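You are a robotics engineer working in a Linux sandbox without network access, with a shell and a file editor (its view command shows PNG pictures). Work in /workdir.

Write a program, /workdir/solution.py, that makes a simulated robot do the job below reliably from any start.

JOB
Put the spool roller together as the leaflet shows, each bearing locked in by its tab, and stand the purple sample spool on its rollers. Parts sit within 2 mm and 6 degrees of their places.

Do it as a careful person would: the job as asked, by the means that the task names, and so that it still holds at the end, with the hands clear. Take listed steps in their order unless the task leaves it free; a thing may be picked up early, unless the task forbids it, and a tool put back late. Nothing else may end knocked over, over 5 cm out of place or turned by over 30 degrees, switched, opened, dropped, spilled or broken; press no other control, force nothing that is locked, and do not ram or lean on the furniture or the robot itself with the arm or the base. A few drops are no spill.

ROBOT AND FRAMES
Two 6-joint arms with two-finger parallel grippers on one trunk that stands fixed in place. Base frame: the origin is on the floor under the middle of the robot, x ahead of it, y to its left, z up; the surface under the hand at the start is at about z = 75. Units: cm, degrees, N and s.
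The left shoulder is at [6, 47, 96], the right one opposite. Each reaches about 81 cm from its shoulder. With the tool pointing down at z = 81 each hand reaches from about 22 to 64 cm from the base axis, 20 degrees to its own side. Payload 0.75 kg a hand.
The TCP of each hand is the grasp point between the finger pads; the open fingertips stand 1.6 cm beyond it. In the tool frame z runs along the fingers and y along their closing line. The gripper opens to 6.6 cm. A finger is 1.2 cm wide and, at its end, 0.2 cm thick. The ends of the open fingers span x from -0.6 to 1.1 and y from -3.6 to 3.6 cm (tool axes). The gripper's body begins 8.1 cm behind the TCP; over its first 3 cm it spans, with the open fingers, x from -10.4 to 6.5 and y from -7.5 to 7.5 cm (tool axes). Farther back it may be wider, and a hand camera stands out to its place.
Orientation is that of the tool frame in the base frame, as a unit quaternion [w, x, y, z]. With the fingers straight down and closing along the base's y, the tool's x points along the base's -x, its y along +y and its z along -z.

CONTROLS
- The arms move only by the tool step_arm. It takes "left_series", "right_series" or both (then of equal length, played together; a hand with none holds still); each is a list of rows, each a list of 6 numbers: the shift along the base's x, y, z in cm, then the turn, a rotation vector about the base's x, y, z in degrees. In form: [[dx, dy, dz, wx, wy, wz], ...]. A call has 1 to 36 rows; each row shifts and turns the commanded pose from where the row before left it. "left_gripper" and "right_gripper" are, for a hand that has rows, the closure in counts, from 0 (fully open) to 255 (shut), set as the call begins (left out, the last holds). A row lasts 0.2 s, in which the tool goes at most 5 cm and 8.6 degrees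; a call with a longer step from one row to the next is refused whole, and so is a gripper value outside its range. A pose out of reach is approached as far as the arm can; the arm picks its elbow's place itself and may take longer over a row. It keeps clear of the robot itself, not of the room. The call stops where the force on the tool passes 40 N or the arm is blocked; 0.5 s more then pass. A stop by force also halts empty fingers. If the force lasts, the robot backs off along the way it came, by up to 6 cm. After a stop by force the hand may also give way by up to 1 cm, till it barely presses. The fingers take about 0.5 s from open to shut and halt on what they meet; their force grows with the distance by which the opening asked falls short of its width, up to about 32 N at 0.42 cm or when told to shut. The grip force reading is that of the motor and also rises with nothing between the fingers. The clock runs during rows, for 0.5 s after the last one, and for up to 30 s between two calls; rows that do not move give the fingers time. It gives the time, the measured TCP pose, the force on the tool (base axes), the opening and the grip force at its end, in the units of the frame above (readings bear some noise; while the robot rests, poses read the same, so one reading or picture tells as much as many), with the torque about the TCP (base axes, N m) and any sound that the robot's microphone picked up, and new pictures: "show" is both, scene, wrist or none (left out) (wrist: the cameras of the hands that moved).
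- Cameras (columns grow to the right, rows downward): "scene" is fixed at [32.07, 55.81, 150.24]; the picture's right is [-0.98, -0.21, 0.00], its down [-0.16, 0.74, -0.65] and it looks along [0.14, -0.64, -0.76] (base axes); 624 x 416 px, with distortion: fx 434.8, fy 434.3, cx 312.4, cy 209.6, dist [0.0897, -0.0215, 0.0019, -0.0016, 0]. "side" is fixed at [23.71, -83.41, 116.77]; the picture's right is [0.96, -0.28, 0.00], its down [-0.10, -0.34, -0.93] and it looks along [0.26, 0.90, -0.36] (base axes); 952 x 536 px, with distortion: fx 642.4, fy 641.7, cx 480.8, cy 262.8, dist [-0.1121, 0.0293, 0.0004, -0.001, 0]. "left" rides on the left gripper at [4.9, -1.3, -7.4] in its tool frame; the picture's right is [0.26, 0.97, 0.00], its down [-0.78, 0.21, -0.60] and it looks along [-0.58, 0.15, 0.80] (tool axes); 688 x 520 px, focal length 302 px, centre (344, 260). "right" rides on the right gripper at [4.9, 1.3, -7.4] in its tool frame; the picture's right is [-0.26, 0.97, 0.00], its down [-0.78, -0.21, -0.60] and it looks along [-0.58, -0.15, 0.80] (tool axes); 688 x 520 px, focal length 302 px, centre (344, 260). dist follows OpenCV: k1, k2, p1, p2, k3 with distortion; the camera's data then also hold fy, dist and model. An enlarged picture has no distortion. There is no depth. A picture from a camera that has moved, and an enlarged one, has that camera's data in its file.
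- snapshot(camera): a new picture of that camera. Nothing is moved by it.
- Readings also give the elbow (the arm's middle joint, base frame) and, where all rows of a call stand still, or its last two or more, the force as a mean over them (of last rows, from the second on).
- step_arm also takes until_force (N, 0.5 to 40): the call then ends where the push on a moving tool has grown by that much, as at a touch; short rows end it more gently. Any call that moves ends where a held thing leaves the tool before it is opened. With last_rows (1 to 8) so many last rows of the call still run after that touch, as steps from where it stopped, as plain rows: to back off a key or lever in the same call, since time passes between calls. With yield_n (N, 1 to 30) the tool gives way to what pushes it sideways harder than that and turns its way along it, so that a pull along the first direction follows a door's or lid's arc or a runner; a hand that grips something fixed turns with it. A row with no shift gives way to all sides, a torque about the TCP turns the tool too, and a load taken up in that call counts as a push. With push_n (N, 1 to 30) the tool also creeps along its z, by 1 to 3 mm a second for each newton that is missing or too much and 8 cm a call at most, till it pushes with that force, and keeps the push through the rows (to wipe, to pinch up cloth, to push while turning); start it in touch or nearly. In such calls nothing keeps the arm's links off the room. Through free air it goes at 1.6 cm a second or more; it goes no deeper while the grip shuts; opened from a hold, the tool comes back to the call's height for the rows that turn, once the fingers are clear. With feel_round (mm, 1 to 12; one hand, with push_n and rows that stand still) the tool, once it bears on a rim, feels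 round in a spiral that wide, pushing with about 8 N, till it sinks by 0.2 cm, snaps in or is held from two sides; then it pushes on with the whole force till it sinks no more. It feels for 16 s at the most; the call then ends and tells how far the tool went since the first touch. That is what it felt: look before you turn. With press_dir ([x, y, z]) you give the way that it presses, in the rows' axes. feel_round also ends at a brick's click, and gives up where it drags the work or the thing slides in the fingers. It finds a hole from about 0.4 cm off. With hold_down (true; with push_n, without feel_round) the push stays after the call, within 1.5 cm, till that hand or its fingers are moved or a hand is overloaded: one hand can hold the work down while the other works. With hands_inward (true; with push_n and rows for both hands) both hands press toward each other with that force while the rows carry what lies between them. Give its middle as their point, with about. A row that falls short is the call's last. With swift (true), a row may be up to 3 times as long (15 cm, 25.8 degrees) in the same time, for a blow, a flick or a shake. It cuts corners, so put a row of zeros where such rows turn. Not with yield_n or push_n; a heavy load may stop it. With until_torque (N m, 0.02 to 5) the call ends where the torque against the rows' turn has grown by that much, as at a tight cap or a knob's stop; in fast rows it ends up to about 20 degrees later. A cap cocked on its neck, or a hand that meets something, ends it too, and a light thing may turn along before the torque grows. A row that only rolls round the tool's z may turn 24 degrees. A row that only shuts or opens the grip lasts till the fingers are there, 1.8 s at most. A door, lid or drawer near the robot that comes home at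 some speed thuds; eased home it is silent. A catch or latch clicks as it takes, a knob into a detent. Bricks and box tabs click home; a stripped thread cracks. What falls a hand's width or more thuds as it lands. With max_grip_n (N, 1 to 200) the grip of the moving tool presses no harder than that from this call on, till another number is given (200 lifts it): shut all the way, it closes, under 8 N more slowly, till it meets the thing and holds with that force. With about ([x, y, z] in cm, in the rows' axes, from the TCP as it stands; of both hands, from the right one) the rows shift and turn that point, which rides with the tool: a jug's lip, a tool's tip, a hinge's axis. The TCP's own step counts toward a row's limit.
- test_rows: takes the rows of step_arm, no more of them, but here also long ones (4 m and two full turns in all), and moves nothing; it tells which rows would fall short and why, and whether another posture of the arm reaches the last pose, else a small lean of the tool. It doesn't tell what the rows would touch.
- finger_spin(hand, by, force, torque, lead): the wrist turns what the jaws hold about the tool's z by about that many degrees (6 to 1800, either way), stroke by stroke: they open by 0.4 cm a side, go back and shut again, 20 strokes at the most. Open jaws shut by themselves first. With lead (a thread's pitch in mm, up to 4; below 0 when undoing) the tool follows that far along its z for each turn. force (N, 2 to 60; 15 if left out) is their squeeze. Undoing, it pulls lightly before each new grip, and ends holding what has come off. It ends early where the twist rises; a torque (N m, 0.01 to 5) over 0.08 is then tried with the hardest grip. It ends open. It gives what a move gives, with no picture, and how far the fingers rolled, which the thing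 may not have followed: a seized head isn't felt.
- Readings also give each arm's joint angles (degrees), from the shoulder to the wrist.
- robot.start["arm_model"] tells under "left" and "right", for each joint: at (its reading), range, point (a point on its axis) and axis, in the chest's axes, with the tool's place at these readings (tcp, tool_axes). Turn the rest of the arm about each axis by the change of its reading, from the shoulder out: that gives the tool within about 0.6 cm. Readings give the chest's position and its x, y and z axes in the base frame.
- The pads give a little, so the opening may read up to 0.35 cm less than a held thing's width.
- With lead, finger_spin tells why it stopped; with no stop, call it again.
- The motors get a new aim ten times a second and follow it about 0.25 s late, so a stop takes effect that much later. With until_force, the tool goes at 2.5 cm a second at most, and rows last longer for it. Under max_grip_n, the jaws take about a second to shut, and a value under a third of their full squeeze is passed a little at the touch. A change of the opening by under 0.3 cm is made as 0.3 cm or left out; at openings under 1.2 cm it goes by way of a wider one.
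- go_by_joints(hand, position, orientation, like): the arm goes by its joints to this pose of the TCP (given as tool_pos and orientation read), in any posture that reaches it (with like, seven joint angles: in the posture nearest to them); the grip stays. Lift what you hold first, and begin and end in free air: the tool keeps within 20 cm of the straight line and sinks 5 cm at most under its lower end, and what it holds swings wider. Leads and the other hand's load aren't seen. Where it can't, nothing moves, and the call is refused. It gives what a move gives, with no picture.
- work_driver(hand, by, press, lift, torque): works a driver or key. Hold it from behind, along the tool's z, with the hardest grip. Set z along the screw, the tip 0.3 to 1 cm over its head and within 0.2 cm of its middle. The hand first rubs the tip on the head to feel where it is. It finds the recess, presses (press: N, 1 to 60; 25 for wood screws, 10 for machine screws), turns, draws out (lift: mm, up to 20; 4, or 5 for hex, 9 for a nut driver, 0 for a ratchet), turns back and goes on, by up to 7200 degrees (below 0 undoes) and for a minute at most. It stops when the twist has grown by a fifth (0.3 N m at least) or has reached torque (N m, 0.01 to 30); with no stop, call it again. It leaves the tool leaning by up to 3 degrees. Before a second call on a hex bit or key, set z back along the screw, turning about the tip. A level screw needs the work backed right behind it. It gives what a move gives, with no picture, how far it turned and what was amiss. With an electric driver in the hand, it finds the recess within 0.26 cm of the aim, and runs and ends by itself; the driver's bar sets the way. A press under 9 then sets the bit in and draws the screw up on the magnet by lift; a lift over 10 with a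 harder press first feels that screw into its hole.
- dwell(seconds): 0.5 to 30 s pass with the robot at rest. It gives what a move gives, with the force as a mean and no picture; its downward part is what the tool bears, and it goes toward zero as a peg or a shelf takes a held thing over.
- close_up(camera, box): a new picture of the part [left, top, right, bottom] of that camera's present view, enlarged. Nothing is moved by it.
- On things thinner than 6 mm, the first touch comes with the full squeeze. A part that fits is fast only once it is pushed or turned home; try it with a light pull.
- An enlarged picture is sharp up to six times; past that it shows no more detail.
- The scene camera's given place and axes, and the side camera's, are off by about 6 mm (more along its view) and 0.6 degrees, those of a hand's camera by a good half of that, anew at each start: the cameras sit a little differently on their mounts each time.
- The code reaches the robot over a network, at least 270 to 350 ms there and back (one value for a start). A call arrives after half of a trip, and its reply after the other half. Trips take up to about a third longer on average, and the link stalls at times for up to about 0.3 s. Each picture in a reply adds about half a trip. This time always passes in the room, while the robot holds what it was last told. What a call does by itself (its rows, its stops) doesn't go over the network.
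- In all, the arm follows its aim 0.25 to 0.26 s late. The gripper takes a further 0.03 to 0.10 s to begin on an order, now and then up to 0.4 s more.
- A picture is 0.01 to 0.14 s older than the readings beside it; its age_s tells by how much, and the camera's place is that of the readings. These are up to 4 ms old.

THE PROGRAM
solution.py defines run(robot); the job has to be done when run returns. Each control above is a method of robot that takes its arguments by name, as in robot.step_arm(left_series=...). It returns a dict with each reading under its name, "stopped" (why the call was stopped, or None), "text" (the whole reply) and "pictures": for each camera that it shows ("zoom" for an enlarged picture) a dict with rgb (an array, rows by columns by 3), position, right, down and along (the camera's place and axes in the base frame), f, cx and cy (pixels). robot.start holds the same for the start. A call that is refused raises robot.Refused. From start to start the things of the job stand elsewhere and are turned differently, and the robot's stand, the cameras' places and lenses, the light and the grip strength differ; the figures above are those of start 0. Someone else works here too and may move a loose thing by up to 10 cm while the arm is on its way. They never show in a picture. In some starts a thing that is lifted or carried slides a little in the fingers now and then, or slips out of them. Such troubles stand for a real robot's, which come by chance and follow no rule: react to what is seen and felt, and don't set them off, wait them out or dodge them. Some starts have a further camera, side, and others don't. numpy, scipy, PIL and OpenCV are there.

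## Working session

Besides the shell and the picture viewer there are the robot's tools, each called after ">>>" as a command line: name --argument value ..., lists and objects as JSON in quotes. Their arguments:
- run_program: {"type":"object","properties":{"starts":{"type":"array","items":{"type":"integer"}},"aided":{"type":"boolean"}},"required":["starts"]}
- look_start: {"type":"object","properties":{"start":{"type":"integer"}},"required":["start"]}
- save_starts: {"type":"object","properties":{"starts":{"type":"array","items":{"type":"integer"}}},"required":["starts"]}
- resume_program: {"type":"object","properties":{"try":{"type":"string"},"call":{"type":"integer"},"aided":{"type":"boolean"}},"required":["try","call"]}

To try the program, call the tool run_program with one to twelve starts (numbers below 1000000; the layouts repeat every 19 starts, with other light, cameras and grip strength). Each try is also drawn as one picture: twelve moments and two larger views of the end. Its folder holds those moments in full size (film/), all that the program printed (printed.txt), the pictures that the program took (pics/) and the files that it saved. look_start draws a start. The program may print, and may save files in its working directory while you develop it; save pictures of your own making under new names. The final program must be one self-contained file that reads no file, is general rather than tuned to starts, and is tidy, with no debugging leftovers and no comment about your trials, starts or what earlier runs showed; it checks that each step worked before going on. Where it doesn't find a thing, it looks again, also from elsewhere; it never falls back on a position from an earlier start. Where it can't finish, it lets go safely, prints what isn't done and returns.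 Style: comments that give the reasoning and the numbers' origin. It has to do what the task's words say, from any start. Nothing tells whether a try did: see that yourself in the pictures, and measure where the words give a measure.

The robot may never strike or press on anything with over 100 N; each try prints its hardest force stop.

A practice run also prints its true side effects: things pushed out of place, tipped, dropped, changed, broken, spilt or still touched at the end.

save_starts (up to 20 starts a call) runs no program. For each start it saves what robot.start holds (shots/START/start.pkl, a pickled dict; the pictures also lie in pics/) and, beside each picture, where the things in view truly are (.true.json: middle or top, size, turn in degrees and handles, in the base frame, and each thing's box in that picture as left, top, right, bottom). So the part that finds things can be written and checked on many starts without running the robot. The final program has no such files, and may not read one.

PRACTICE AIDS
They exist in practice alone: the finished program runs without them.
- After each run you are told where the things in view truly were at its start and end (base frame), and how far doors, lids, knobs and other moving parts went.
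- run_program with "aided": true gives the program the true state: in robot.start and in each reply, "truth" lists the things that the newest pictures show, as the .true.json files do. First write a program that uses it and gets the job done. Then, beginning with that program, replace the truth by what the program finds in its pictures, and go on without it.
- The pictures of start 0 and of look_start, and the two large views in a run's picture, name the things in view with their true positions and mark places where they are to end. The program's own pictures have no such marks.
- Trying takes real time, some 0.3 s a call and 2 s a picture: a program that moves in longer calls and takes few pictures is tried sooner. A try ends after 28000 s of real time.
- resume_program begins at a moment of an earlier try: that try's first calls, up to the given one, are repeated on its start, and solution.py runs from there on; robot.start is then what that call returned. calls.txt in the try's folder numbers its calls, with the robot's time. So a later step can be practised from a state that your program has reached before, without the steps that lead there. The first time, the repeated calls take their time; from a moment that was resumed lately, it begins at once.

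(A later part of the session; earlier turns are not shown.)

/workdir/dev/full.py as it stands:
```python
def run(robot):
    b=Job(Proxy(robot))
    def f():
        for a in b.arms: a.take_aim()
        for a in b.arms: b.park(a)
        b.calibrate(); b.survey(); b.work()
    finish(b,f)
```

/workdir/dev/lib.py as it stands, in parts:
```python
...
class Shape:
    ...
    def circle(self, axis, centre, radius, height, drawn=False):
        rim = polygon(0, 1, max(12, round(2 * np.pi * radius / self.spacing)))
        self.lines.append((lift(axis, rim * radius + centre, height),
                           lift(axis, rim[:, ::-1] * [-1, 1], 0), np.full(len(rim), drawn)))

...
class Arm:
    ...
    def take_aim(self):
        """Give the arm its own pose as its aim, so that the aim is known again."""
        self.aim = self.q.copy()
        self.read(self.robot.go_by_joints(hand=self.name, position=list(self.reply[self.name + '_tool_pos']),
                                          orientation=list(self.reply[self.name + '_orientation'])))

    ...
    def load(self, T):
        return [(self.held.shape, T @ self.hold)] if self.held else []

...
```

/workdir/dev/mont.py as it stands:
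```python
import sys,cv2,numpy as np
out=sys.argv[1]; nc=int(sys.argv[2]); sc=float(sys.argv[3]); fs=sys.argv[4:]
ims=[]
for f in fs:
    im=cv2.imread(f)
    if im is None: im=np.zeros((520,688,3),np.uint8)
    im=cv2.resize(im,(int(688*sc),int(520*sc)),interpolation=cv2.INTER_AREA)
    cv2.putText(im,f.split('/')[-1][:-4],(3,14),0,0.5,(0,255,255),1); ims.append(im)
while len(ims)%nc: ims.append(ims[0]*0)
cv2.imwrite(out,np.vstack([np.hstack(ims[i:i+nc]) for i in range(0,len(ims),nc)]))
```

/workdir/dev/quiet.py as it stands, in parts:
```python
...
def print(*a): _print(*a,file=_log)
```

```bash
cd /workdir/runs; tail -22 019_start9/log.txt | cut -c1-190; echo; awk '/== CP/{f=1} f' 019_start10/log.txt | cut -c1-170 | head -150
```

```text
  scan right [ 22.65 -36.41  76.4 ] t 345 cpu 38 ['bearing']
  recognise right bearing no [ 42.37 -49.26  76.48] col 0.81 share 0.42 view 1.00 p036_rec_bearing_n
  recognise right bearing no [ 40.1  -49.74  75.77] col 0.57 share 0.65 view 1.00 p037_rec_bearing_n
  scan right [ 40.65 -36.41  76.4 ] t 349 cpu 39 ['bearing']
  scan left [24.21 22.23 76.4 ] t 354 cpu 40 ['bearing']
  scan left [42.21 22.23 76.4 ] t 363 cpu 40 ['bearing']
  scan left [24.62 34.22 76.4 ] t 371 cpu 40 ['bearing']
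  scan left [42.62 34.22 76.4 ] t 381 cpu 40 ['bearing']
  scan right [23.52 -1.09 75.4 ] t 396 cpu 40 ['bearing']
  scan right [41.52 -1.09 75.4 ] t 400 cpu 40 ['bearing']
Traceback (most recent call last):
  File "solution.py", line 1893, in finish
    try: f()
         ~^^
  File "solution.py", line 1904, in f
    b.calibrate(); b.survey(); b.work()
                   ~~~~~~~~^^
  File "solution.py", line 1316, in survey
    raise Failed('not to be found: ' + ', '.join(kind.name for kind in self.missing()))
<run_path>.Failed: not to be found: bearing

END t 405 cpu 40 calls 183 pics 104 built 0

== CP 157 place_base t 378 cpu 56 pics 89
  look base True [52.98 -8.33 75.66] [ 0.05 -0.    0.01  0.12  0.01  0.08] share 0.97 view 0.79 p037_look_base
 take 162 right base cost 3.8 w 6.06 gap 6.60 lean 15 [52.98 -8.33 75.66]
  took gap 6.01 miss [-0.11  0.   -0.05  0.    0.2   0.  ]
 put_down 170 base [43.23 -7.42 75.  ]
  hold 172 True [ 0.04  0.04  0.16 -0.24 -0.65 -0.05] raw [-0.04  0.03  0.32 -0.23 -0.65 -0.05] lean 15 share 0.92 view 0.56 p038_hold
  look base True [43.08 -7.09 75.65] [-0.34  0.08 -0.37 -1.    0.74 -0.08] share 0.99 view 0.77 p039_look_base
== CP 182 place_base t 437 cpu 57 pics 93
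== CP 182 build_in frame t 437 cpu 57 pics 93
  look frame True [ 46.6  -24.61  77.9 ] [-0.01  0.03  0.   -0.1  -0.45 -0.  ] share 0.94 view 0.97 p040_look_frame
 take 185 right frame cost 1.3 w 1.13 gap 2.33 lean 0 [ 46.6  -24.61  77.9 ]
  took gap 1.05 miss [-0.04  0.   -0.02  0.    0.07  0.  ]
  hold 192 True [ 0.21  0.05  0.06 -0.64  0.24 -0.1 ] raw [ 0.24  0.05  0.01 -0.64  0.22 -0.1 ] lean 0 share 0.95 view 0.63 p041_hold
  assembly 193 right True [-0.01  0.01 -0.    0.19 -0.19 -0.04] z 75.00 whole 0.99 share 0.99 view 0.46 p042_asm
  peck 193
     glide 195 [-0.06 -0.07  1.1  -0.07  0.2  -0.14] F [0.3 0.8 0.8]
     glide 196 [-0.2   0.04  0.53 -0.18  0.31 -0.36] F [1.6 1.3 0.6]
  seat 196
     glide 197 [-0.18  0.06  0.    0.03 -0.16 -0.01] F [-7.1 -5.2  2.2]
  assembly 202 right True [-0.02 -0.01  0.   -0.25  0.01 -0.12] z 75.00 whole 0.96 share 1.00 view 0.68 p043_asm
  inspect ok [-0.05 -0.02  0.04  0.24  0.34  0.06] share 0.93 view 0.99 p044_insp
== CP 203 build_in frame t 473 cpu 60 pics 99
  look frame True [48.75  6.8  77.9 ] [ 0.12  0.24 -0.06  0.67 -1.02 -1.4 ] share 0.91 view 0.94 p045_look_frame
 take 209 left frame cost 4.5 w 1.76 gap 2.96 lean 20 [48.75  6.8  77.9 ]
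  took gap 1.68 miss [-0.1   0.   -0.04  0.    0.22  0.  ]
  hold 218 True [-0.05 -0.05 -0.    0.72  0.29  0.02] raw [-0.06 -0.05  0.03  0.73  0.31  0.02] lean 20 share 0.89 view 0.80 p046_hold
  assembly 220 left True [ 0.02 -0.02 -0.01  0.19  0.32  0.11] z 74.99 whole 0.93 share 0.99 view 0.42 p047_asm
  peck 220
     glide 222 [ 0.01 -0.03  0.98 -0.56 -0.12  0.05] F [ 0.6 -2.   0.4]
     glide 223 [ 0.08 -0.04  0.73 -0.54 -0.24 -0.05] F [-1.9  1.9  1.1]
     press 224 [-0.09  0.2   0.04 -0.16  0.09 -0.18] F [ 0.6 -3.8  4.8]
  seat 224
     glide 225 [-0.07  0.14  0.01 -0.08 -0.01  0.06] F [-5.3  8.9  2.8]
  assembly 230 left True [-0.09  0.17  0.    0.13  0.11 -0.14] z 74.99 whole 0.92 share 1.00 view 0.48 p048_asm
  inspect ok [-0.   -0.01 -0.    0.32 -0.13  0.1 ] share 0.92 view 0.95 p049_insp
== CP 231 build_in roller t 537 cpu 62 pics 105
  look roller True [ 52.66 -33.05  76.69] [ 0.    0.02 -0.   -0.74  0.01  0.02] share 0.85 view 1.00 p050_look_roller
 take 236 right roller cost 1.2 w 1.80 gap 2.70 lean 0 [ 52.66 -33.05  76.69]
  took gap 1.66 miss [ 0.    0.03  0.04  0.04 -0.    0.  ]
  hold 250 True [ 0.11  0.02  0.08  0.   -0.5   0.05] raw [ 0.1   0.02  0.1   0.   -0.5   0.05] lean 0 share 0.86 view 0.80 p051_hold
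  assembly 251 right True [-0.03 -0.07  0.01  0.17 -0.62 -0.03] z 75.00 whole 0.94 share 0.93 view 0.58 p052_asm
  tilt_in 251
     glide 256 [-0.05 -0.2   2.61 -8.91 -0.15 -0.05] F [1.9 1.3 1.2]
     glide 257 [ 0.07  0.29  2.75 -8.83 -0.23 -0.07] F [2.5 2.5 0. ]
     glide 258 [-0.15  0.15  2.03  0.03 -0.2  -0.28] F [ 4.5  4.2 -2.2]
     glide 259 [ 0.14  0.03  1.17  0.36 -0.19 -0.27] F [-1.5 -1.6  0.2]
  seat 259
     glide 260 [ 0.24  0.12  0.1   0.36 -0.35 -0.1 ] F [-3. -4.  1.]
  assembly 265 right True [ 0.01  0.01 -0.02  0.21  0.27 -0.02] z 74.98 whole 0.88 share 0.94 view 0.82 p053_asm
  inspect ok [ 0.02  0.05  0.01  0.72 -0.   -0.15] share 0.89 view 0.76 p054_insp
== CP 266 build_in roller t 620 cpu 64 pics 111
  look roller True [54.85 15.32 76.69] [-0.07  0.18  0.    0.12 -0.    0.07] share 0.91 view 0.99 p055_look_roller
 take 270 left roller cost 2.8 w 1.80 gap 2.70 lean 12 [54.85 15.32 76.69]
  took gap 1.66 miss [-0.   -0.04  0.15 -0.09  0.    0.  ]
  hold 282 True [ 0.03  0.    0.01 -0.01  0.15 -0.03] raw [ 0.03 -0.    0.01 -0.01  0.15 -0.03] lean 27 share 0.85 view 0.82 p056_hold
  assembly 283 left True [ 0.04  0.03  0.01 -0.26  0.37  0.17] z 74.99 whole 0.86 share 0.92 view 0.50 p057_asm
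  tilt_in 283
     glide 286 [-0.05  0.08  2.9   8.64 -0.19 -0.16] F [ 0.6 -1.2  1.7]
     glide 287 [ 0.11 -0.08  2.84  9.18  0.03  0.39] F [-4.   8.8  0.8]
     glide 288 [-0.13 -0.23  1.91  0.19  0.29 -0.05] F [ 4.2 -7.  -2.4]
     glide 289 [-0.08  0.08  0.8   0.41  0.04  0.18] F [-2.2  5.   1.4]
  seat 289
     glide 290 [-0.04 -0.02 -0.07  0.12  0.02  0.01] F [ 1.1 -0.5  1.4]
  assembly 295 left True [-0.05  0.03 -0.02 -0.01 -0.43  0.09] z 74.97 whole 0.87 share 0.87 view 0.83 p058_asm
  inspect ok [-0.08  0.15  0.17  1.35  0.    0.77] share 0.92 view 0.68 p059_insp
== CP 296 build_in bearing t 688 cpu 67 pics 117
  look bearing True [ 46.42 -29.99  76.52] [-0.08  0.03  0.04 -1.48  0.07  2.94] share 0.90 view 0.98 p060_look_bearing
 take 300 right bearing cost 3.3 w 2.20 gap 3.10 lean 16 [ 46.42 -29.99  76.52]
  took gap 2.06 miss [ 0.    0.04  0.05 -0.22  0.    0.  ]
  hold 311 True [ 0.05  0.03  0.15 -0.09  1.35 -0.12] raw [-0.03  0.01  0.33  0.02  1.39 -0.1 ] lean 17 share 0.71 view 0.93 p061_hold
  assembly 312 right True [-0.03 -0.06  0.04 -0.2   0.01 -0.31] z 75.01 whole 0.91 share 0.96 view 0.92 p062_asm
  cradle 312
     glide 317 [ 0.16  0.12  0.29  0.06 -0.34 -0.11] F [-2.5 -3.5  1.1]
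  seat 317
     glide 318 [-0.09  0.01 -0.06 -0.11  0.15 -0.1 ] F [-2.3 -3.1  1.8]
  assembly 323 right True [-0.01 -0.01 -0.   -0.08  0.05 -0.2 ] z 75.01 whole 0.85 share 0.91 view 0.94 p063_asm
  inspect ok [-0.02 -0.01 -0.52 -0.74  0.    0.22] share 0.92 view 0.74 p064_insp
== CP 324 build_in bearing t 748 cpu 71 pics 123
  look bearing True [48.67 12.37 76.51] [ 0.07  0.07  0.01  0.27 -0.    0.24] share 0.75 view 0.88 p065_look_bearing
 take 328 left bearing cost 3.9 w 2.20 gap 3.10 lean 17 [48.67 12.37 76.51]
  took gap 2.06 miss [ 0.   -0.03 -0.17 -0.    0.    0.  ]
Trying again: the bearing sits badly in the fingers
== CP 340 build_in bearing t 783 cpu 73 pics 125
Trying again: the bearing sits badly in the fingers
 put_down 341 bearing [ 46.46 -27.05  76.5 ]
  hold 343 True [-0.01  0.    0.    0.07 -0.32 -0.17] raw [-0.01  0.    0.01  0.07 -0.32 -0.17] lean 17 share 0.83 view 0.93 p066_hold
  look bearing True [42.99 21.27 75.68] [ 0.08 -0.04 -0.76 -1.46 -0.   -0.33] share 0.85 view 0.74 p067_look_bearing
== CP 351 build_in bearing t 803 cpu 74 pics 127
  look bearing True [43.38 12.49 76.44] [-0.33  0.33 -0.05 -0.77  0.   -0.42] share 0.90 view 0.84 p068_look_bearing
  look bearing True [43.36 12.53 76.51] [-0.02  0.04  0.08  1.64 -0.02 -0.09] share 0.94 view 0.98 p069_look_bearing
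  look bearing True [43.34 12.53 76.5 ] [-0.02 -0.   -0.01 -0.61  0.01  0.09] share 0.81 view 1.00 p070_look_bearing
 take 362 left bearing cost 3.9 w 2.20 gap 3.10 lean 17 [43.34 12.53 76.5 ]
  took gap 2.06 miss [0.   0.03 0.02 0.07 0.   0.  ]
  hold 372 False [ -0.45  -0.     0.09   0.31 -11.13  -0.76] raw [ -0.45  -0.     0.09   0.31 -11.13  -0.76] lean 17 share 0.74 view 0.85 p071_hold
Trying again: the bearing sits badly in the fingers
== CP 373 build_in bearing t 854 cpu 78 pics 134
Trying again: the bearing sits badly in the fingers
 put_down 374 bearing [ 46.46 -27.05  76.5 ]
  hold 376 False [ 0.41  0.   -0.04 -0.29 10.92  0.67] raw [ 0.41  0.   -0.04 -0.29 10.92  0.67] lean 28 share 0.85 view 0.93 p072_hold
  hold 378 True [-0.   -0.    0.01 -0.01  0.02  0.08] raw [-0.01 -0.    0.03 -0.02  0.02  0.08] lean 17 share 0.86 view 0.91 p073_hold
  look bearing True [48.34 21.37 76.47] [-0.19 -0.1   0.03 -3.56  0.29 -0.26] share 0.82 view 0.92 p074_look_bearing
== CP 385 build_in bearing t 878 cpu 80 pics 137
  look bearing True [48.35 21.42 76.42] [ 0.02  0.05 -0.05  4.06 -0.02 -0.07] share 0.90 view 0.80 p075_look_bearing
  look bearing True [48.36 21.4  76.5 ] [ 0.   -0.02  0.08 -1.62  0.02 -1.25] share 0.95 view 0.98 p076_look_bearing
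  look bearing True [48.39 21.46 76.51] [ 0.04  0.05  0.02  4.51 -0.02  1.77] share 0.84 view 1.00 p077_look_bearing
 take 397 left bearing cost 4.1 w 2.20 gap 3.10 lean 14 [48.39 21.46 76.51]
  took gap 2.06 miss [ 0.   -0.02  0.09  0.18  0.    0.  ]
  hold 407 True [-0.03 -0.01  0.03  0.03  1.65  0.1 ] raw [-0.07  0.    0.11 -0.03  1.67  0.09] lean 17 share 0.70 view 0.91 p078_hold
  assembly 408 left True [-0.    0.04 -0.01  0.18  0.23  0.27] z 75.00 whole 0.94 share 0.95 view 0.92 p079_asm
  cradle 408
     glide 411 [ 0.07  0.09  0.18 -0.23  0.07 -0.02] F [-2.9  4.9  0.2]
  seat 411
     glide 412 [ 0.09 -0.   -0.06 -0.29 -0.    0.08] F [-3.8  5.2  2.3]
  assembly 417 left True [ 0.04 -0.04  0.    0.12 -0.03  0.11] z 75.00 whole 0.77 share 0.90 view 0.95 p080_asm
  inspect FAIL [-0.78 -0.81 -0.01 -3.35  0.   -1.4 ] share 0.75 view 0.51 p081_insp
Trying again: the bearing does not sit right
== CP 419 build_in bearing t 962 cpu 85 pics 147
  look bearing True [40.   -1.98 78.86] [ 0.81  0.71  0.04  2.41  0.25 -0.22] share 0.84 view 0.96 p082_look_bearing
  look bearing True [40.   -2.06 78.75] [ 0.01 -0.08 -0.11  1.66 -0.05  0.23] share 0.88 view 0.91 p083_look_bearing
  look bearing True [42.79 21.27 75.47] [-0.2  -0.01 -0.21 -0.31  0.01  0.55] share 0.83 view 0.63 p084_look_bearing
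 take 429 left bearing cost 2.8 w 0.70 gap 1.60 lean 2 [42.79 21.27 75.47]
  took gap 0.65 miss [ 0.06  0.    0.24  0.   -0.1   0.  ]
 put_down 436 bearing [48.26  9.61 76.5 ]
  hold 440 False [ 0.02  0.08 -0.65  0.15  3.39 -1.77] raw [ 0.02  0.08 -0.65  0.15  3.39 -1.77] lean 0 share 0.67 view 0.72 p085_hold
  hold 443 True [ 0.03 -0.01  0.05 -0.13  0.2   0.13] raw [  0.01  -0.     0.09  -0.9  -27.4    0.08] lean 3 share 0.73 view 0.73 p086_hold
  look bearing True [48.39 10.51 76.48] [ 0.05  0.89  0.19  0.03 -2.59 -0.45] share 0.81 view 0.97 p087_look_bearing
  look bearing True [48.47 10.6  76.05] [ 0.08  0.09 -0.44 -0.   -1.43 -0.37] share 0.84 view 0.88 p088_look_bearing
  look bearing True [48.37 10.51 76.51] [-0.11 -0.09  0.47  0.09  3.66 -1.3 ] share 0.97 view 1.00 p089_look_bearing
 take 458 left bearing cost 2.6 w 0.70 gap 1.60 lean 1 [48.37 10.51 76.51]
  took gap 0.65 miss [-0.08  0.    0.02  0.    0.22  0.  ]
 put_down 467 bearing [48.31  9.78 76.5 ]
  hold 469 True [ 0.09  0.01  0.02 -1.01  1.17  0.14] raw [ 0.11  0.   -0.02 -1.02  0.9   0.14] lean 0 share 0.85 view 0.54 p090_hold
  look bearing True [48.24  8.84 76.48] [-0.03 -0.8   0.02  0.45 -0.21 -0.29] share 0.77 view 0.97 p091_look_bearing
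  look bearing True [48.27  8.85 76.5 ] [ 0.02  0.    0.02 -0.02 -1.43 -1.11] share 0.84 view 0.98 p092_look_bearing
 take 483 left bearing cost 5.5 w 2.20 gap 3.10 lean 22 [48.27  8.85 76.5 ]
  took gap 2.08 miss [ 0.01  0.02  0.05  0.02 -0.   -0.  ]
  hold 497 True [-0.05 -0.    0.    0.28 -1.58 -0.92] raw [-0.06  0.    0.02  0.28 -1.59 -0.93] lean 17 share 0.80 view 0.91 p093_hold
  assembly 498 left True [ 0.02 -0.01  0.   -0.12  0.08 -0.03] z 75.01 whole 0.91 share 0.96 view 0.92 p094_asm
  cradle 498
     glide 503 [ 0.25 -0.52  1.75 -1.23 -0.53 -0.07] F [-6.5  6.1 19.8]
  seat 503
     glide 504 [ 0.31 -0.57  1.75 -1.63 -0.91  0.1 ] F [-4.9  3.4 23.8]
     press 505 [ 0.3  -0.48  1.74 -1.62 -0.9   0.19] F [-0.5  0.7 20.9]
     press 506 [ 0.3  -0.28  1.73 -1.3  -0.53  0.44] F [-1.8 -1.4 21.2]
     press 507 [ 0.28 -0.2   1.7  -1.13 -0.51  0.52] F [ 2.9 -1.  19.8]
     press 508 [ 0.32  0.05  1.66 -0.97 -0.05  0.44] F [-0.6 -3.  19.5]
     press 509 [ 0.27  0.15  1.6  -0.87  0.01  0.35] F [ 0.9  1.  17.7]
     press 510 [ 0.29  0.25  1.57 -0.81  0.06  0.26] F [ 2.9 -1.5 18.4]
Trying again: the bearing does not go down
Traceback (most recent call last):
```

```bash
cd /workdir/runs/019_start10; python3 ../../dev/mont.py /tmp/m.png 3 0.66 p061* p064* p065* p071* p078* p081* p067* p084* p085*; cd ../019_start9; grep -n "bearing" log.txt | grep recognise | cut -c1-150 | head -20
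```

```text
40:  recognise right bearing no [ 31.69 -14.73  76.44] col 0.00 share 0.50 view 0.13 p013_rec_bearing_n
41:  recognise right bearing YES [ 32.12 -20.34  76.24] col 0.56 share 0.87 view 0.82 p014_rec_bearing_y
50:  recognise left bearing YES [28.14 18.36 76.31] col 1.00 share 0.74 view 0.85 p021_rec_bearing_y
51:  recognise left bearing YES [33.36 18.06 75.98] col 1.00 share 0.79 view 0.76 p022_rec_bearing_y
55:  recognise right bearing no [ 33.54 -14.3   76.6 ] col 0.00 share 0.19 view 0.09 p024_rec_bearing_n
57:  recognise right bearing no [ 30.08 -49.19  76.11] col 0.35 share 0.66 view 1.00 p025_rec_bearing_n
59:  recognise left bearing no [28.12 18.41 76.38] col 0.00 share 0.89 view 0.76 p026_rec_bearing_n
60:  recognise left bearing no [28.11 11.74 76.47] col 0.00 share 0.84 view 0.14 p027_rec_bearing_n
61:  recognise left bearing no [33.18 18.21 76.33] col 0.00 share 0.96 view 0.40 p028_rec_bearing_n
69:  recognise right bearing no [ 32.98 -49.47  76.2 ] col 0.75 share 0.36 view 1.00 p029_rec_bearing_n
70:  recognise right bearing no [ 33.3  -48.77  75.82] col 0.08 share 0.27 view 0.74 p030_rec_bearing_n
71:  recognise right bearing no [ 33.04 -49.08  76.71] col 0.75 share 0.39 view 1.00 p031_rec_bearing_n
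77:  recognise left bearing no [33.04 18.06 76.06] col 0.00 share 0.97 view 0.24 p032_rec_bearing_n
83:  recognise right bearing no [ 39.81 -50.13  76.15] col 0.75 share 0.40 view 1.00 p033_rec_bearing_n
85:  recognise left bearing no [28.17 18.34 76.25] col 0.00 share 0.94 view 0.30 p034_rec_bearing_n
86:  recognise left bearing no [33.19 18.19 76.3 ] col 0.00 share 0.96 view 0.31 p035_rec_bearing_n
96:  recognise right bearing no [ 42.37 -49.26  76.48] col 0.81 share 0.42 view 1.00 p036_rec_bearing_n
97:  recognise right bearing no [ 40.1  -49.74  75.77] col 0.57 share 0.65 view 1.00 p037_rec_bearing_n
```

View /tmp/m.png

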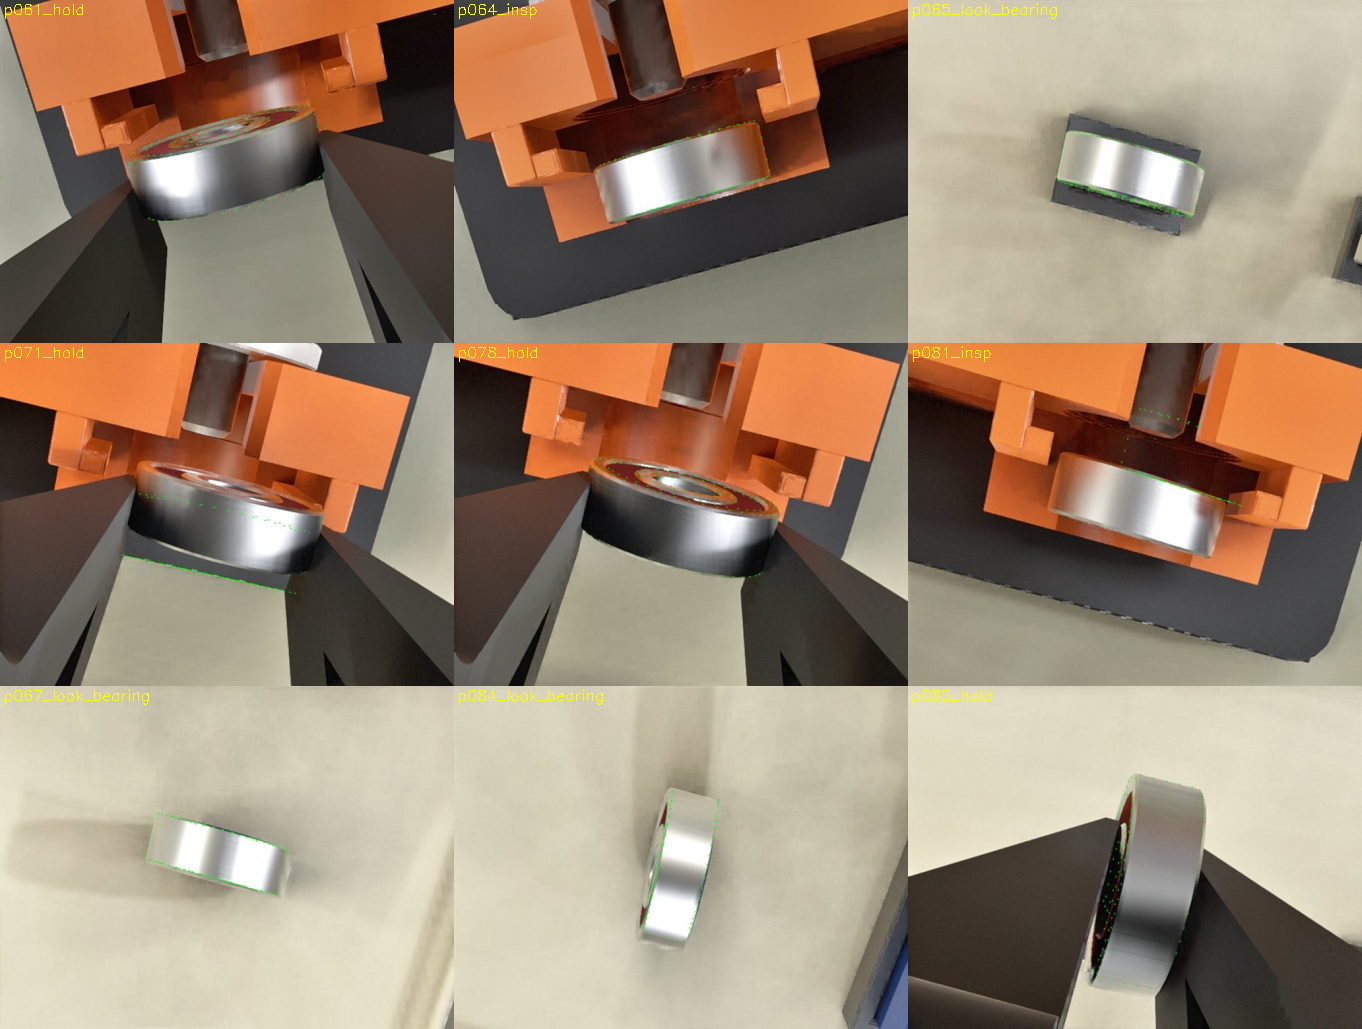

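```bash
cd /workdir/runs/019_start9; sed -n '30,70p' log.txt | cut -c1-140; ls pics | wc -l; grep -n "close_up" calls.txt | sed -n '28,75p' | cut -c1-60 | awk '{printf "%s ", $1} END {print ""}'; head -3 calls.txt | cut -c1-200; ls pics | head -5
```

```text
  recognise right tab YES [ 26.43 -25.04  76.99] col 0.84 share 0.91 view 0.72 p004_rec_tab_y
  recognise right tab no [ 31.96 -24.98  76.82] col 0.78 share 0.80 view 0.30 p005_rec_tab_n
  recognise right roller no [ 38.11 -23.55  76.67] col 0.95 share 0.90 view 0.58 p006_rec_roller_n
  recognise right roller no [ 29.61 -23.59  76.83] col 0.32 share 0.37 view 0.37 p007_rec_roller_n
  recognise right roller no [ 38.17 -29.2   76.47] col 0.29 share 0.45 view 0.53 p008_rec_roller_n
  scan right [ 31.67 -35.41  76.4 ] t 146 cpu 12 ['base', 'tab', 'guide', 'roller', 'bearing']
  recognise right tab YES [ 31.95 -25.21  76.93] col 0.89 share 0.95 view 0.73 p009_rec_tab_y
  recognise right roller YES [ 38.17 -23.58  76.57] col 0.99 share 0.92 view 0.95 p010_rec_roller_y
  recognise right roller no [ 38.77 -28.78  76.72] col 0.16 share 0.33 view 0.88 p011_rec_roller_n
  recognise right roller no [ 39.   -31.14  77.65] col 0.05 share 0.42 view 0.78 p012_rec_roller_n
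  recognise right bearing no [ 31.69 -14.73  76.44] col 0.00 share 0.50 view 0.13 p013_rec_bearing_n
  recognise right bearing YES [ 32.12 -20.34  76.24] col 0.56 share 0.87 view 0.82 p014_rec_bearing_y
  scan right [ 31.96 -23.41  76.4 ] t 157 cpu 17 ['base', 'tab', 'guide', 'roller', 'bearing']
  recognise left tab YES [27.8  23.24 76.96] col 1.00 share 0.82 view 0.74 p015_rec_tab_y
  recognise left tab no [33.19 23.2  77.25] col 1.00 share 0.98 view 0.40 p016_rec_tab_n
  recognise left guide YES [33.75 33.26 77.44] col 0.98 share 0.85 view 0.82 p017_rec_guide_y
  recognise left roller no [39.32 21.14 76.81] col 0.91 share 0.90 view 0.55 p018_rec_roller_n
  scan left [33.59 33.22 76.4 ] t 167 cpu 23 ['base', 'tab', 'roller', 'bearing']
  recognise left tab YES [33.37 23.04 76.88] col 0.93 share 0.90 view 0.75 p019_rec_tab_y
  recognise left roller YES [39.44 21.09 76.62] col 0.97 share 0.89 view 0.96 p020_rec_roller_y
  recognise left bearing YES [28.14 18.36 76.31] col 1.00 share 0.74 view 0.85 p021_rec_bearing_y
  recognise left bearing YES [33.36 18.06 75.98] col 1.00 share 0.79 view 0.76 p022_rec_bearing_y
  scan left [33.18 21.23 76.4 ] t 178 cpu 26 ['base', 'bearing']
  recognise right base YES [35.43 -0.26 75.68] col 0.98 share 0.94 view 1.00 p023_rec_base_y
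  scan right [38.52 -1.09 76.4 ] t 190 cpu 27 ['bearing']
  recognise right bearing no [ 33.54 -14.3   76.6 ] col 0.00 share 0.19 view 0.09 p024_rec_bearing_n
  scan right [ 31.93 -24.41  76.4 ] t 196 cpu 28 ['bearing']
  recognise right bearing no [ 30.08 -49.19  76.11] col 0.35 share 0.66 view 1.00 p025_rec_bearing_n
  scan right [ 31.65 -36.41  76.4 ] t 200 cpu 29 ['bearing']
  recognise left bearing no [28.12 18.41 76.38] col 0.00 share 0.89 view 0.76 p026_rec_bearing_n
  recognise left bearing no [28.11 11.74 76.47] col 0.00 share 0.84 view 0.14 p027_rec_bearing_n
  recognise left bearing no [33.18 18.21 76.33] col 0.00 share 0.96 view 0.40 p028_rec_bearing_n
  scan left [33.21 22.23 76.4 ] t 205 cpu 30 ['bearing']
  scan left [33.62 34.22 76.4 ] t 211 cpu 30 ['bearing']
  scan right [ 31.93 -24.41  76.4 ] t 218 cpu 31 ['bearing']
  scan right [ 31.65 -36.41  76.4 ] t 221 cpu 31 ['bearing']
  scan left [33.21 22.23 76.4 ] t 230 cpu 31 ['bearing']
  scan left [33.62 34.22 76.4 ] t 233 cpu 31 ['bearing']
  scan right [ 31.93 -24.41  76.4 ] t 238 cpu 31 ['bearing']
  recognise right bearing no [ 32.98 -49.47  76.2 ] col 0.75 share 0.36 view 1.00 p029_rec_bearing_n
  recognise right bearing no [ 33.3  -48.77  75.82] col 0.08 share 0.27 view 0.74 p030_rec_bearing_n
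216
59:59 62:62 63:63 64:64 65:65 66:66 67:67 68:68 70:70 71:71 72:72 73:73 74:74 75:75 76:76 78:78 79:79 80:80 81:81 82:82 84:84 85:85 86:86 87:87 88:88 91:91 92:92 94:94 95:95 97:97 98:98 100:100 101:101 102:102 103:103 105:105 107:107 109:109 111:111 113:113 115:115 117:117 118:118 119:119 120:120 122:122 124:124 126:126 
1 0.9 s go_by_joints
2 2.0 s go_by_joints
3 5.8 s step_arm
000_left.json
000_left.png
000_right.json
000_right.png
000_scene.json
```

```bash
cd /workdir/runs; awk '/== CP/{f=1} f' 019_start8/log.txt | grep -v "glide\|assembly\|scan\|took" | cut -c1-150 | head -90
```

```text
== CP 124 place_base t 271 cpu 29 pics 69
  look base True [42.91 -0.7  75.64] [-0.08  0.03 -0.01  0.47  0.5   0.1 ] share 0.99 view 0.85 p024_look_base
 take 128 right base cost 2.5 w 6.06 gap 6.60 lean 15 [42.91 -0.7  75.64]
Trying again: the fingers do not get round the base
== CP 136 place_base t 302 cpu 29 pics 71
  look base False [42.91 -0.7  75.64] [0. 0. 0. 0. 0. 0.] share 0.57 view 0.76 p025_look_base
  FIND AGAIN base [42.91 -0.7  75.64]
  recognise right base YES [37.18 -2.23 75.59] col 1.00 share 0.98 view 0.93 p026_rec_base_y
  look base True [37.05 -2.21 75.64] [-0.12  0.03 -0.01 -0.36 -0.13 -0.09] share 0.96 view 0.78 p027_look_base
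 take 145 right base cost 2.0 w 6.06 gap 6.60 lean 1 [37.05 -2.21 75.64]
Trying again: the fingers do not get round the base
== CP 152 place_base t 332 cpu 31 pics 77
  look base True [37.   -2.44 75.64] [-0.06 -0.23  0.   -0.02 -0.09  0.1 ] share 0.97 view 0.79 p028_look_base
 take 155 right base cost 2.0 w 6.06 gap 6.60 lean 1 [37.   -2.44 75.64]
 put_down 162 base [34.  0. 75.]
  hold 164 True [ 0.01 -0.    0.02  0.19 -0.38  0.04] raw [-0.01 -0.01  0.05  0.19 -0.38  0.04] lean 0 share 0.88 view 0.60 p029_hold
  look base True [34.07  0.01 75.64] [-0.01 -0.02 -0.05 -0.43  0.06  0.06] share 0.99 view 0.81 p030_look_base
== CP 174 place_base t 367 cpu 32 pics 81
== CP 174 build_in frame t 367 cpu 32 pics 81
  look frame True [ 36.18 -14.25  77.9 ] [ 0.04  0.   -0.01  0.16 -0.01  0.12] share 0.94 view 0.90 p031_look_frame
 take 177 right frame cost 1.7 w 1.13 gap 2.33 lean 0 [ 36.18 -14.25  77.9 ]
  hold 185 True [ 0.02  0.05  0.02 -0.61 -0.1   0.28] raw [ 0.02  0.06  0.01 -0.61 -0.1   0.28] lean 0 share 0.95 view 0.69 p032_hold
  peck 187
  seat 190
  inspect ok [ 0.04 -0.02 -0.01  0.13 -0.06 -0.03] share 0.90 view 0.85 p035_insp
== CP 197 build_in frame t 408 cpu 35 pics 87
  look frame True [34.27 12.29 77.9 ] [-0.    0.   -0.    0.06  0.1   0.05] share 0.93 view 0.91 p036_look_frame
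 take 201 left frame cost 1.7 w 1.13 gap 2.33 lean 0 [34.27 12.29 77.9 ]
  hold 211 True [-0.05 -0.07 -0.03  0.9  -0.02  0.12] raw [-0.05 -0.07 -0.04  0.9  -0.01  0.12] lean 0 share 0.95 view 0.76 p037_hold
  peck 213
     press 217 [ 0.15 -0.15  0.98 -0.41 -0.44  0.03] F [-0.8  0.4  6.7]
  seat 220
  inspect ok [ 0.   -0.04  0.03  0.24  0.12  0.02] share 0.91 view 0.86 p040_insp
== CP 227 build_in roller t 468 cpu 37 pics 93
  look roller True [40.35 20.71 76.69] [-0.    0.02  0.01 -0.56 -0.01 -0.02] share 0.93 view 1.00 p041_look_roller
 take 230 left roller cost 1.6 w 1.80 gap 2.70 lean 0 [40.35 20.71 76.69]
  hold 240 True [ 0.05  0.01  0.01  0.01 -0.3   0.24] raw [ 0.06  0.01 -0.    0.01 -0.29  0.24] lean 0 share 0.91 view 0.81 p042_hold
  tilt_in 241
  seat 249
  inspect ok [ 0.02 -0.01 -0.08  0.41  0.    0.24] share 0.91 view 0.79 p045_insp
== CP 256 build_in roller t 526 cpu 40 pics 99
  look roller True [ 42.19 -22.84  76.69] [-0.14 -0.13 -0.03  0.39 -0.    0.53] share 0.86 view 1.00 p046_look_roller
 take 260 right roller cost 1.6 w 1.80 gap 2.70 lean 0 [ 42.19 -22.84  76.69]
  hold 269 True [-0.14  0.   -0.02  0.01 -0.27  0.05] raw [-0.18 -0.01  0.03 -0.06 -0.28  0.05] lean 0 share 0.89 view 0.86 p047_hold
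  tilt_in 270
  seat 277
  inspect ok [ 0.03  0.   -0.06 -0.24  0.   -0.01] share 0.88 view 0.77 p050_insp
== CP 284 build_in bearing t 596 cpu 42 pics 105
  look bearing True [34.08 17.65 76.53] [-0.11  0.03 -0.01 -1.18 -0.01 -0.59] share 0.95 view 0.95 p051_look_bearing
 take 288 left bearing cost 3.6 w 2.20 gap 3.10 lean 16 [34.08 17.65 76.53]
Trying again: the bearing sits badly in the fingers
== CP 300 build_in bearing t 634 cpu 46 pics 107
Trying again: the bearing sits badly in the fingers
 put_down 301 bearing [ 36.02 -16.92  76.5 ]
  hold 303 True [-0.06  0.02  0.13 -0.16  1.63  0.19] raw [-0.18  0.05  0.36 -0.35  1.69  0.14] lean 17 share 0.79 view 0.91 p052_hold
  look bearing True [40.27 26.51 76.44] [ 0.07 -0.    0.04 -1.43 -0.09 -0.15] share 0.84 view 0.89 p053_look_bearing
== CP 312 build_in bearing t 654 cpu 47 pics 109
  look bearing True [40.38 26.53 75.49] [ 0.1   0.02 -0.95  1.16 -0.   -0.06] share 0.94 view 0.66 p054_look_bearing
  look bearing True [28.97 17.66 76.5 ] [-0.23  0.1   0.01  0.3   0.   -0.96] share 0.92 view 0.95 p055_look_bearing
 take 319 left bearing cost 3.7 w 2.20 gap 3.10 lean 17 [28.97 17.66 76.5 ]
  hold 331 True [-0.03 -0.01  0.21 -0.05 -6.21  0.17] raw [-0.14  0.02  0.45 -0.09 -6.2   0.16] lean 17 share 0.78 view 0.93 p056_hold
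  cradle 332
  seat 336
  inspect ok [ 0.02 -0.09 -0.02  0.11  0.    0.44] share 0.72 view 0.91 p059_insp
== CP 343 build_in bearing t 720 cpu 55 pics 117
  look bearing True [ 38.37 -21.22  76.51] [-0.12 -0.    0.04 -1.66  0.4   0.7 ] share 0.73 view 1.00 p060_look_bearing
 take 347 right bearing cost 4.0 w 2.20 gap 3.10 lean 21 [ 38.37 -21.22  76.51]
  hold 355 True [-0.12  0.   -0.01 -0.25 -1.44  0.79] raw [-0.15 -0.01  0.05 -0.24 -1.44  0.81] lean 18 share 0.80 view 0.92 p061_hold
  cradle 356
  seat 358
  inspect ok [-0.02  0.01 -0.09 -0.01 -0.   -0.03] share 0.77 view 0.91 p064_insp
== CP 365 push_home bearing t 770 cpu 58 pics 123
  bearing left 1.36 share 0.85 view 0.89 p066_bear
  bearing right 1.54 share 0.83 view 0.94 p068_bear
  bearing left 0.59 share 0.92 view 0.75 p070_bear
  bearing right 0.73 share 0.91 view 0.85 p072_bear
  bearing left 0.16 share 0.89 view 0.56 p074_bear
  bearing right 0.41 share 0.91 view 0.78 p076_bear
  bearing left 0.15 share 0.87 view 0.56 p078_bear
  bearing right 0.18 share 0.89 view 0.67 p080_bear
== CP 445 build_in bearing t 896 cpu 65 pics 139
  look bearing True [28.98 17.87 76.48] [ 0.01  0.16 -0.03 -0.87 -0.02 -0.34] share 0.71 view 0.88 p081_look_bearing
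  look bearing True [29.12 17.48 76.51] [ 0.15 -0.38  0.03  0.02  0.01 -0.27] share 0.75 view 0.97 p082_look_bearing
  look bearing True [29.44 18.1  76.98] [ 0.32  0.62  0.47  1.49  0.03 -0.31] share 0.77 view 1.00 p083_look_bearing
 take 457 left bearing cost 3.5 w 2.20 gap 3.10 lean 13 [29.44 18.1  76.98]
Trying again: the fingers shut to the wrong width for the bearing
== CP 467 build_in bearing t 951 cpu 69 pics 145
  look bearing True [29.34 18.1  77.07] [-0.1  -0.    0.09  0.37  0.02 -0.27] share 0.78 view 1.00 p084_look_bearing
 take 470 left bearing cost 3.5 w 2.20 gap 3.10 lean 12 [29.34 18.1  77.07]
Trying again: the fingers shut to the wrong width for the bearing
```

```bash
cd /workdir/runs/019_start9; sed -n '56,135p' calls.txt | awk '{printf "%s:%s:%s ", $1,$2,substr($4,1,1)} END {print ""}'; ls pics | grep png | tr '\n' ' ' | cut -c1-900
```

```text
56:131.2:s 57:131.5:c 58:137.7:s 59:138.0:c 60:144.2:s 61:146.5:s 62:146.8:c 63:147.5:c 64:149.0:c 65:150.3:c 66:151.5:c 67:152.6:c 68:153.7:c 69:156.9:s 70:157.3:c 71:158.3:c 72:159.7:c 73:160.8:c 74:161.8:c 75:163.8:c 76:164.7:c 77:167.4:s 78:167.7:c 79:169.4:c 80:170.5:c 81:171.9:c 82:174.1:c 83:177.5:s 84:177.8:c 85:178.9:c 86:181.1:c 87:182.1:c 88:183.2:c 89:186.8:s 90:190.2:s 91:190.5:c 92:191.4:c 93:195.6:s 94:195.9:c 95:196.8:c 96:199.5:s 97:199.9:c 98:200.9:c 99:205.1:s 100:205.4:c 101:206.2:c 102:207.0:c 103:208.1:c 104:211.0:s 105:211.3:c 106:217.8:s 107:218.1:c 108:221.2:s 109:221.5:c 110:229.5:s 111:229.8:c 112:232.9:s 113:233.2:c 114:238.4:s 115:238.7:c 116:241.4:s 117:241.7:c 118:242.7:c 119:243.6:c 120:244.4:c 121:248.3:s 122:248.6:c 123:252.1:s 124:252.4:c 125:256.6:s 126:256.9:c 127:260.2:s 128:260.6:c 129:268.8:s 130:272.2:s 131:272.5:c 132:273.3:c 133:277.0:s 134:277.3:c 135:285.4:s 
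000_left.png 000_right.png 000_scene.png 000_side.png 008_zoom.png 009_zoom.png 011_zoom.png 012_zoom.png 017_zoom.png 020_zoom.png 022_zoom.png 025_zoom.png 028_zoom.png 031_zoom.png 033_zoom.png 036_zoom.png 039_zoom.png 040_zoom.png 044_zoom.png 047_zoom.png 049_zoom.png 052_zoom.png 055_zoom.png 058_zoom.png 060_zoom.png 063_zoom.png 065_zoom.png 066_zoom.png 069_zoom.png 071_zoom.png 075_zoom.png 078_zoom.png 082_zoom.png 083_zoom.png 084_zoom.png 085_zoom.png 086_zoom.png 087_zoom.png 088_zoom.png 091_zoom.png 092_zoom.png 093_zoom.png 094_zoom.png 095_zoom.png 096_zoom.png 097_zoom.png 100_zoom.png 101_zoom.png 102_zoom.png 103_zoom.png 104_zoom.png 107_zoom.png 108_zoom.png 109_zoom.png 110_zoom.png 111_zoom.png 115_zoom.png 116_zoom.png 118_zoom.png 119_zoom.png 121_zoom.png 122_zoom.png 125_zoom.png 126_zoom.png 127_zoom.png 128_zoom.png 130_zoom.png 133_zoom.png 135_zoom.png 1
```

```bash
cd /workdir/runs/019_start9; python3 - <<'EOF'
import json,glob,numpy as np,subprocess
sel=[]
for p in sorted(glob.glob('pics/*_zoom.json'))[20:]:
    d=json.load(open(p)); d=d.get('camera',d)
    if d['f']<900 and d['position'][1]<0: sel.append(p.replace('.json','.png')); print(p[5:8],round(d['f']),np.round(d['position']),end='; ')
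subprocess.run(['python3','../../dev/mont.py','/tmp/m.png','3','0.66']+sel[:1]+sel[2:4]+sel[5:6]+sel[7:8]+sel[9:10])
EOF
```

```text
063 840 [ 21. -13.  97.]; 065 759 [ 30. -12.  97.]; 066 692 [ 30. -12.  97.]; 082 571 [ 17. -38. 103.]; 083 666 [ 17. -38. 103.]; 091 570 [ 19. -30. 102.]; 115 467 [ 27. -12. 107.]; 116 672 [ 27. -12. 107.]; 118 573 [ 19. -32. 103.]; 121 570 [ 17. -39. 103.]; 133 568 [ 37. -16. 105.]; 135 573 [ 40. -31. 105.]; 142 574 [ 23. -17. 105.]; 144 571 [ 26. -26. 104.]; 155 567 [ 34. -34. 105.]; 157 574 [ 34. -46. 105.]; 166 572 [ 13. -34. 103.]; 169 570 [ 29. -30. 103.]; 171 573 [ 14. -40. 105.]; 173 567 [ 26. -39. 103.]; 188 570 [ 18. -13. 102.]; 191 570 [ 32. -11. 102.]; 193 576 [ 26. -18. 106.]; 196 576 [ 44. -20. 106.]; 198 573 [ 29. -30. 105.]; 200 565 [ 45. -34. 106.]; 218 568 [ 43.  -2. 105.]; 
```

View /tmp/m.png

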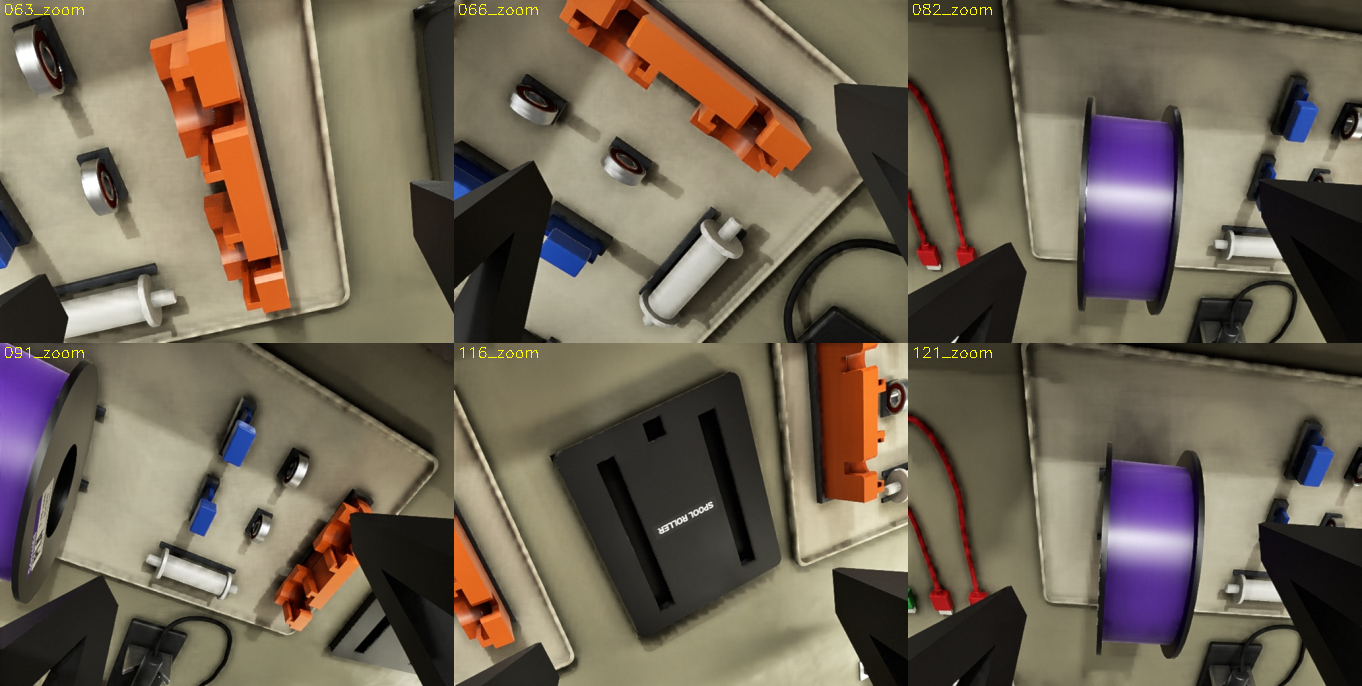

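```bash
cd /workdir/runs/019_start9; python3 - <<'EOF'
import cv2,numpy as np
im=cv2.imread('pics/091_zoom.png'); c=im[150:310,360:480]
f=c.astype(np.float32); b=cv2.GaussianBlur(f,(0,0),0.8)
red=(b[...,2]-1.15*b[...,1])/(b[...,1]+25)
o=np.hstack([np.uint8((c/255.)**.5*255),cv2.cvtColor(np.uint8(np.clip(red*500,0,255)),cv2.COLOR_GRAY2BGR)])
im=cv2.imread('pics/093_zoom.png')
cv2.imwrite('/tmp/m.png',np.hstack([cv2.resize(o,None,fx=3.25,fy=3.25,interpolation=cv2.INTER_NEAREST),np.uint8((cv2.imread('pics/097_zoom.png')/255.)**.6*255)]))
print(np.sort(red.ravel())[-60::10]); y,x=np.unravel_index(red.argmax(),red.shape); print(c[y,x],c[5,5])
EOF
```

```text
[0.57441276 0.6154646  0.6395095  0.6885773  0.7172611  0.7662797 ]
[ 13  54 143] [169  73  35]
```

View /tmp/m.png

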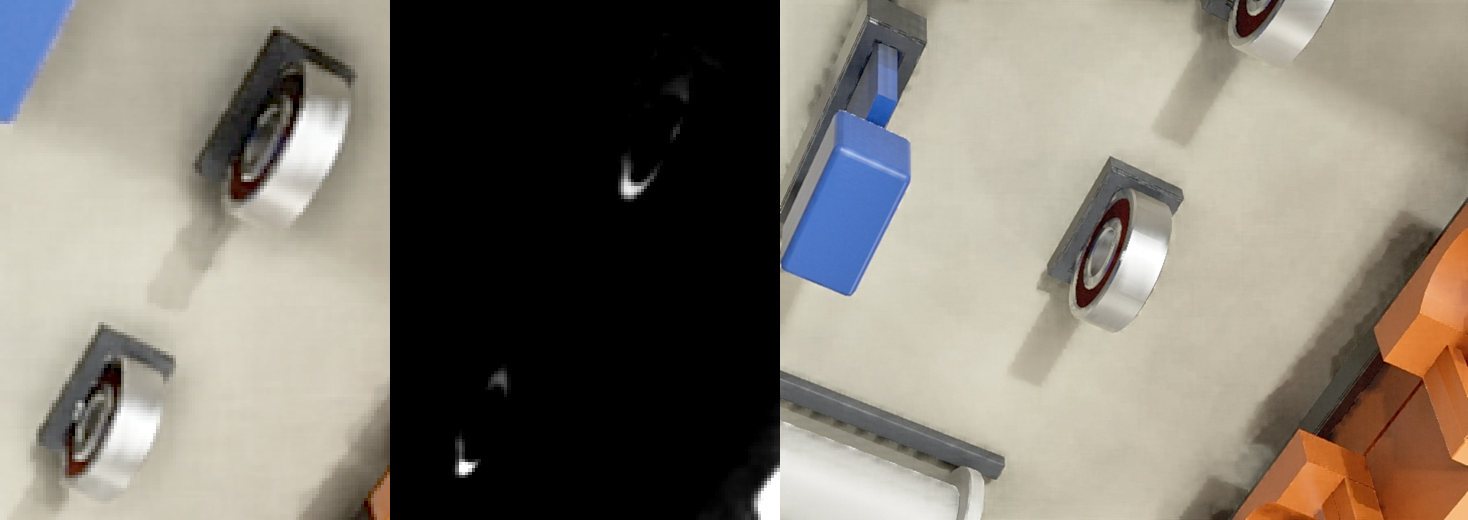

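```bash
cd /workdir/runs/019_start9; python3 - <<'EOF'
import cv2,numpy as np
outs=[]
for n in ('091','118','133','155','166','188'):
    im=cv2.imread(f'pics/{n}_zoom.png'); s=cv2.blur(im,(3,3)).astype(np.float32)
    b,g,r=s[...,0],s[...,1],s[...,2]
    red=np.clip((r-g-np.abs(g-b)*1.5-1)/(0.35*r+4),0,1)
    amt=cv2.GaussianBlur(red,(0,0),6)
    o=np.uint8((im/255.)**.6*255); o[...,1]=np.maximum(o[...,1],np.uint8(red*255))
    for _ in range(30):
        y,x=np.unravel_index(amt.argmax(),amt.shape)
        if amt[y,x]<.02: break
        cv2.putText(o,'%d'%(amt[y,x]*100),(int(x)+8,int(y)),0,.6,(255,0,255),2); cv2.circle(amt,(int(x),int(y)),24,0,-1)
    outs.append(cv2.resize(o,None,fx=.66,fy=.66,interpolation=cv2.INTER_AREA))
cv2.imwrite('/tmp/m.png',np.vstack([np.hstack(outs[:3]),np.hstack(outs[3:])]))
EOF
```

```text
(no output)
```

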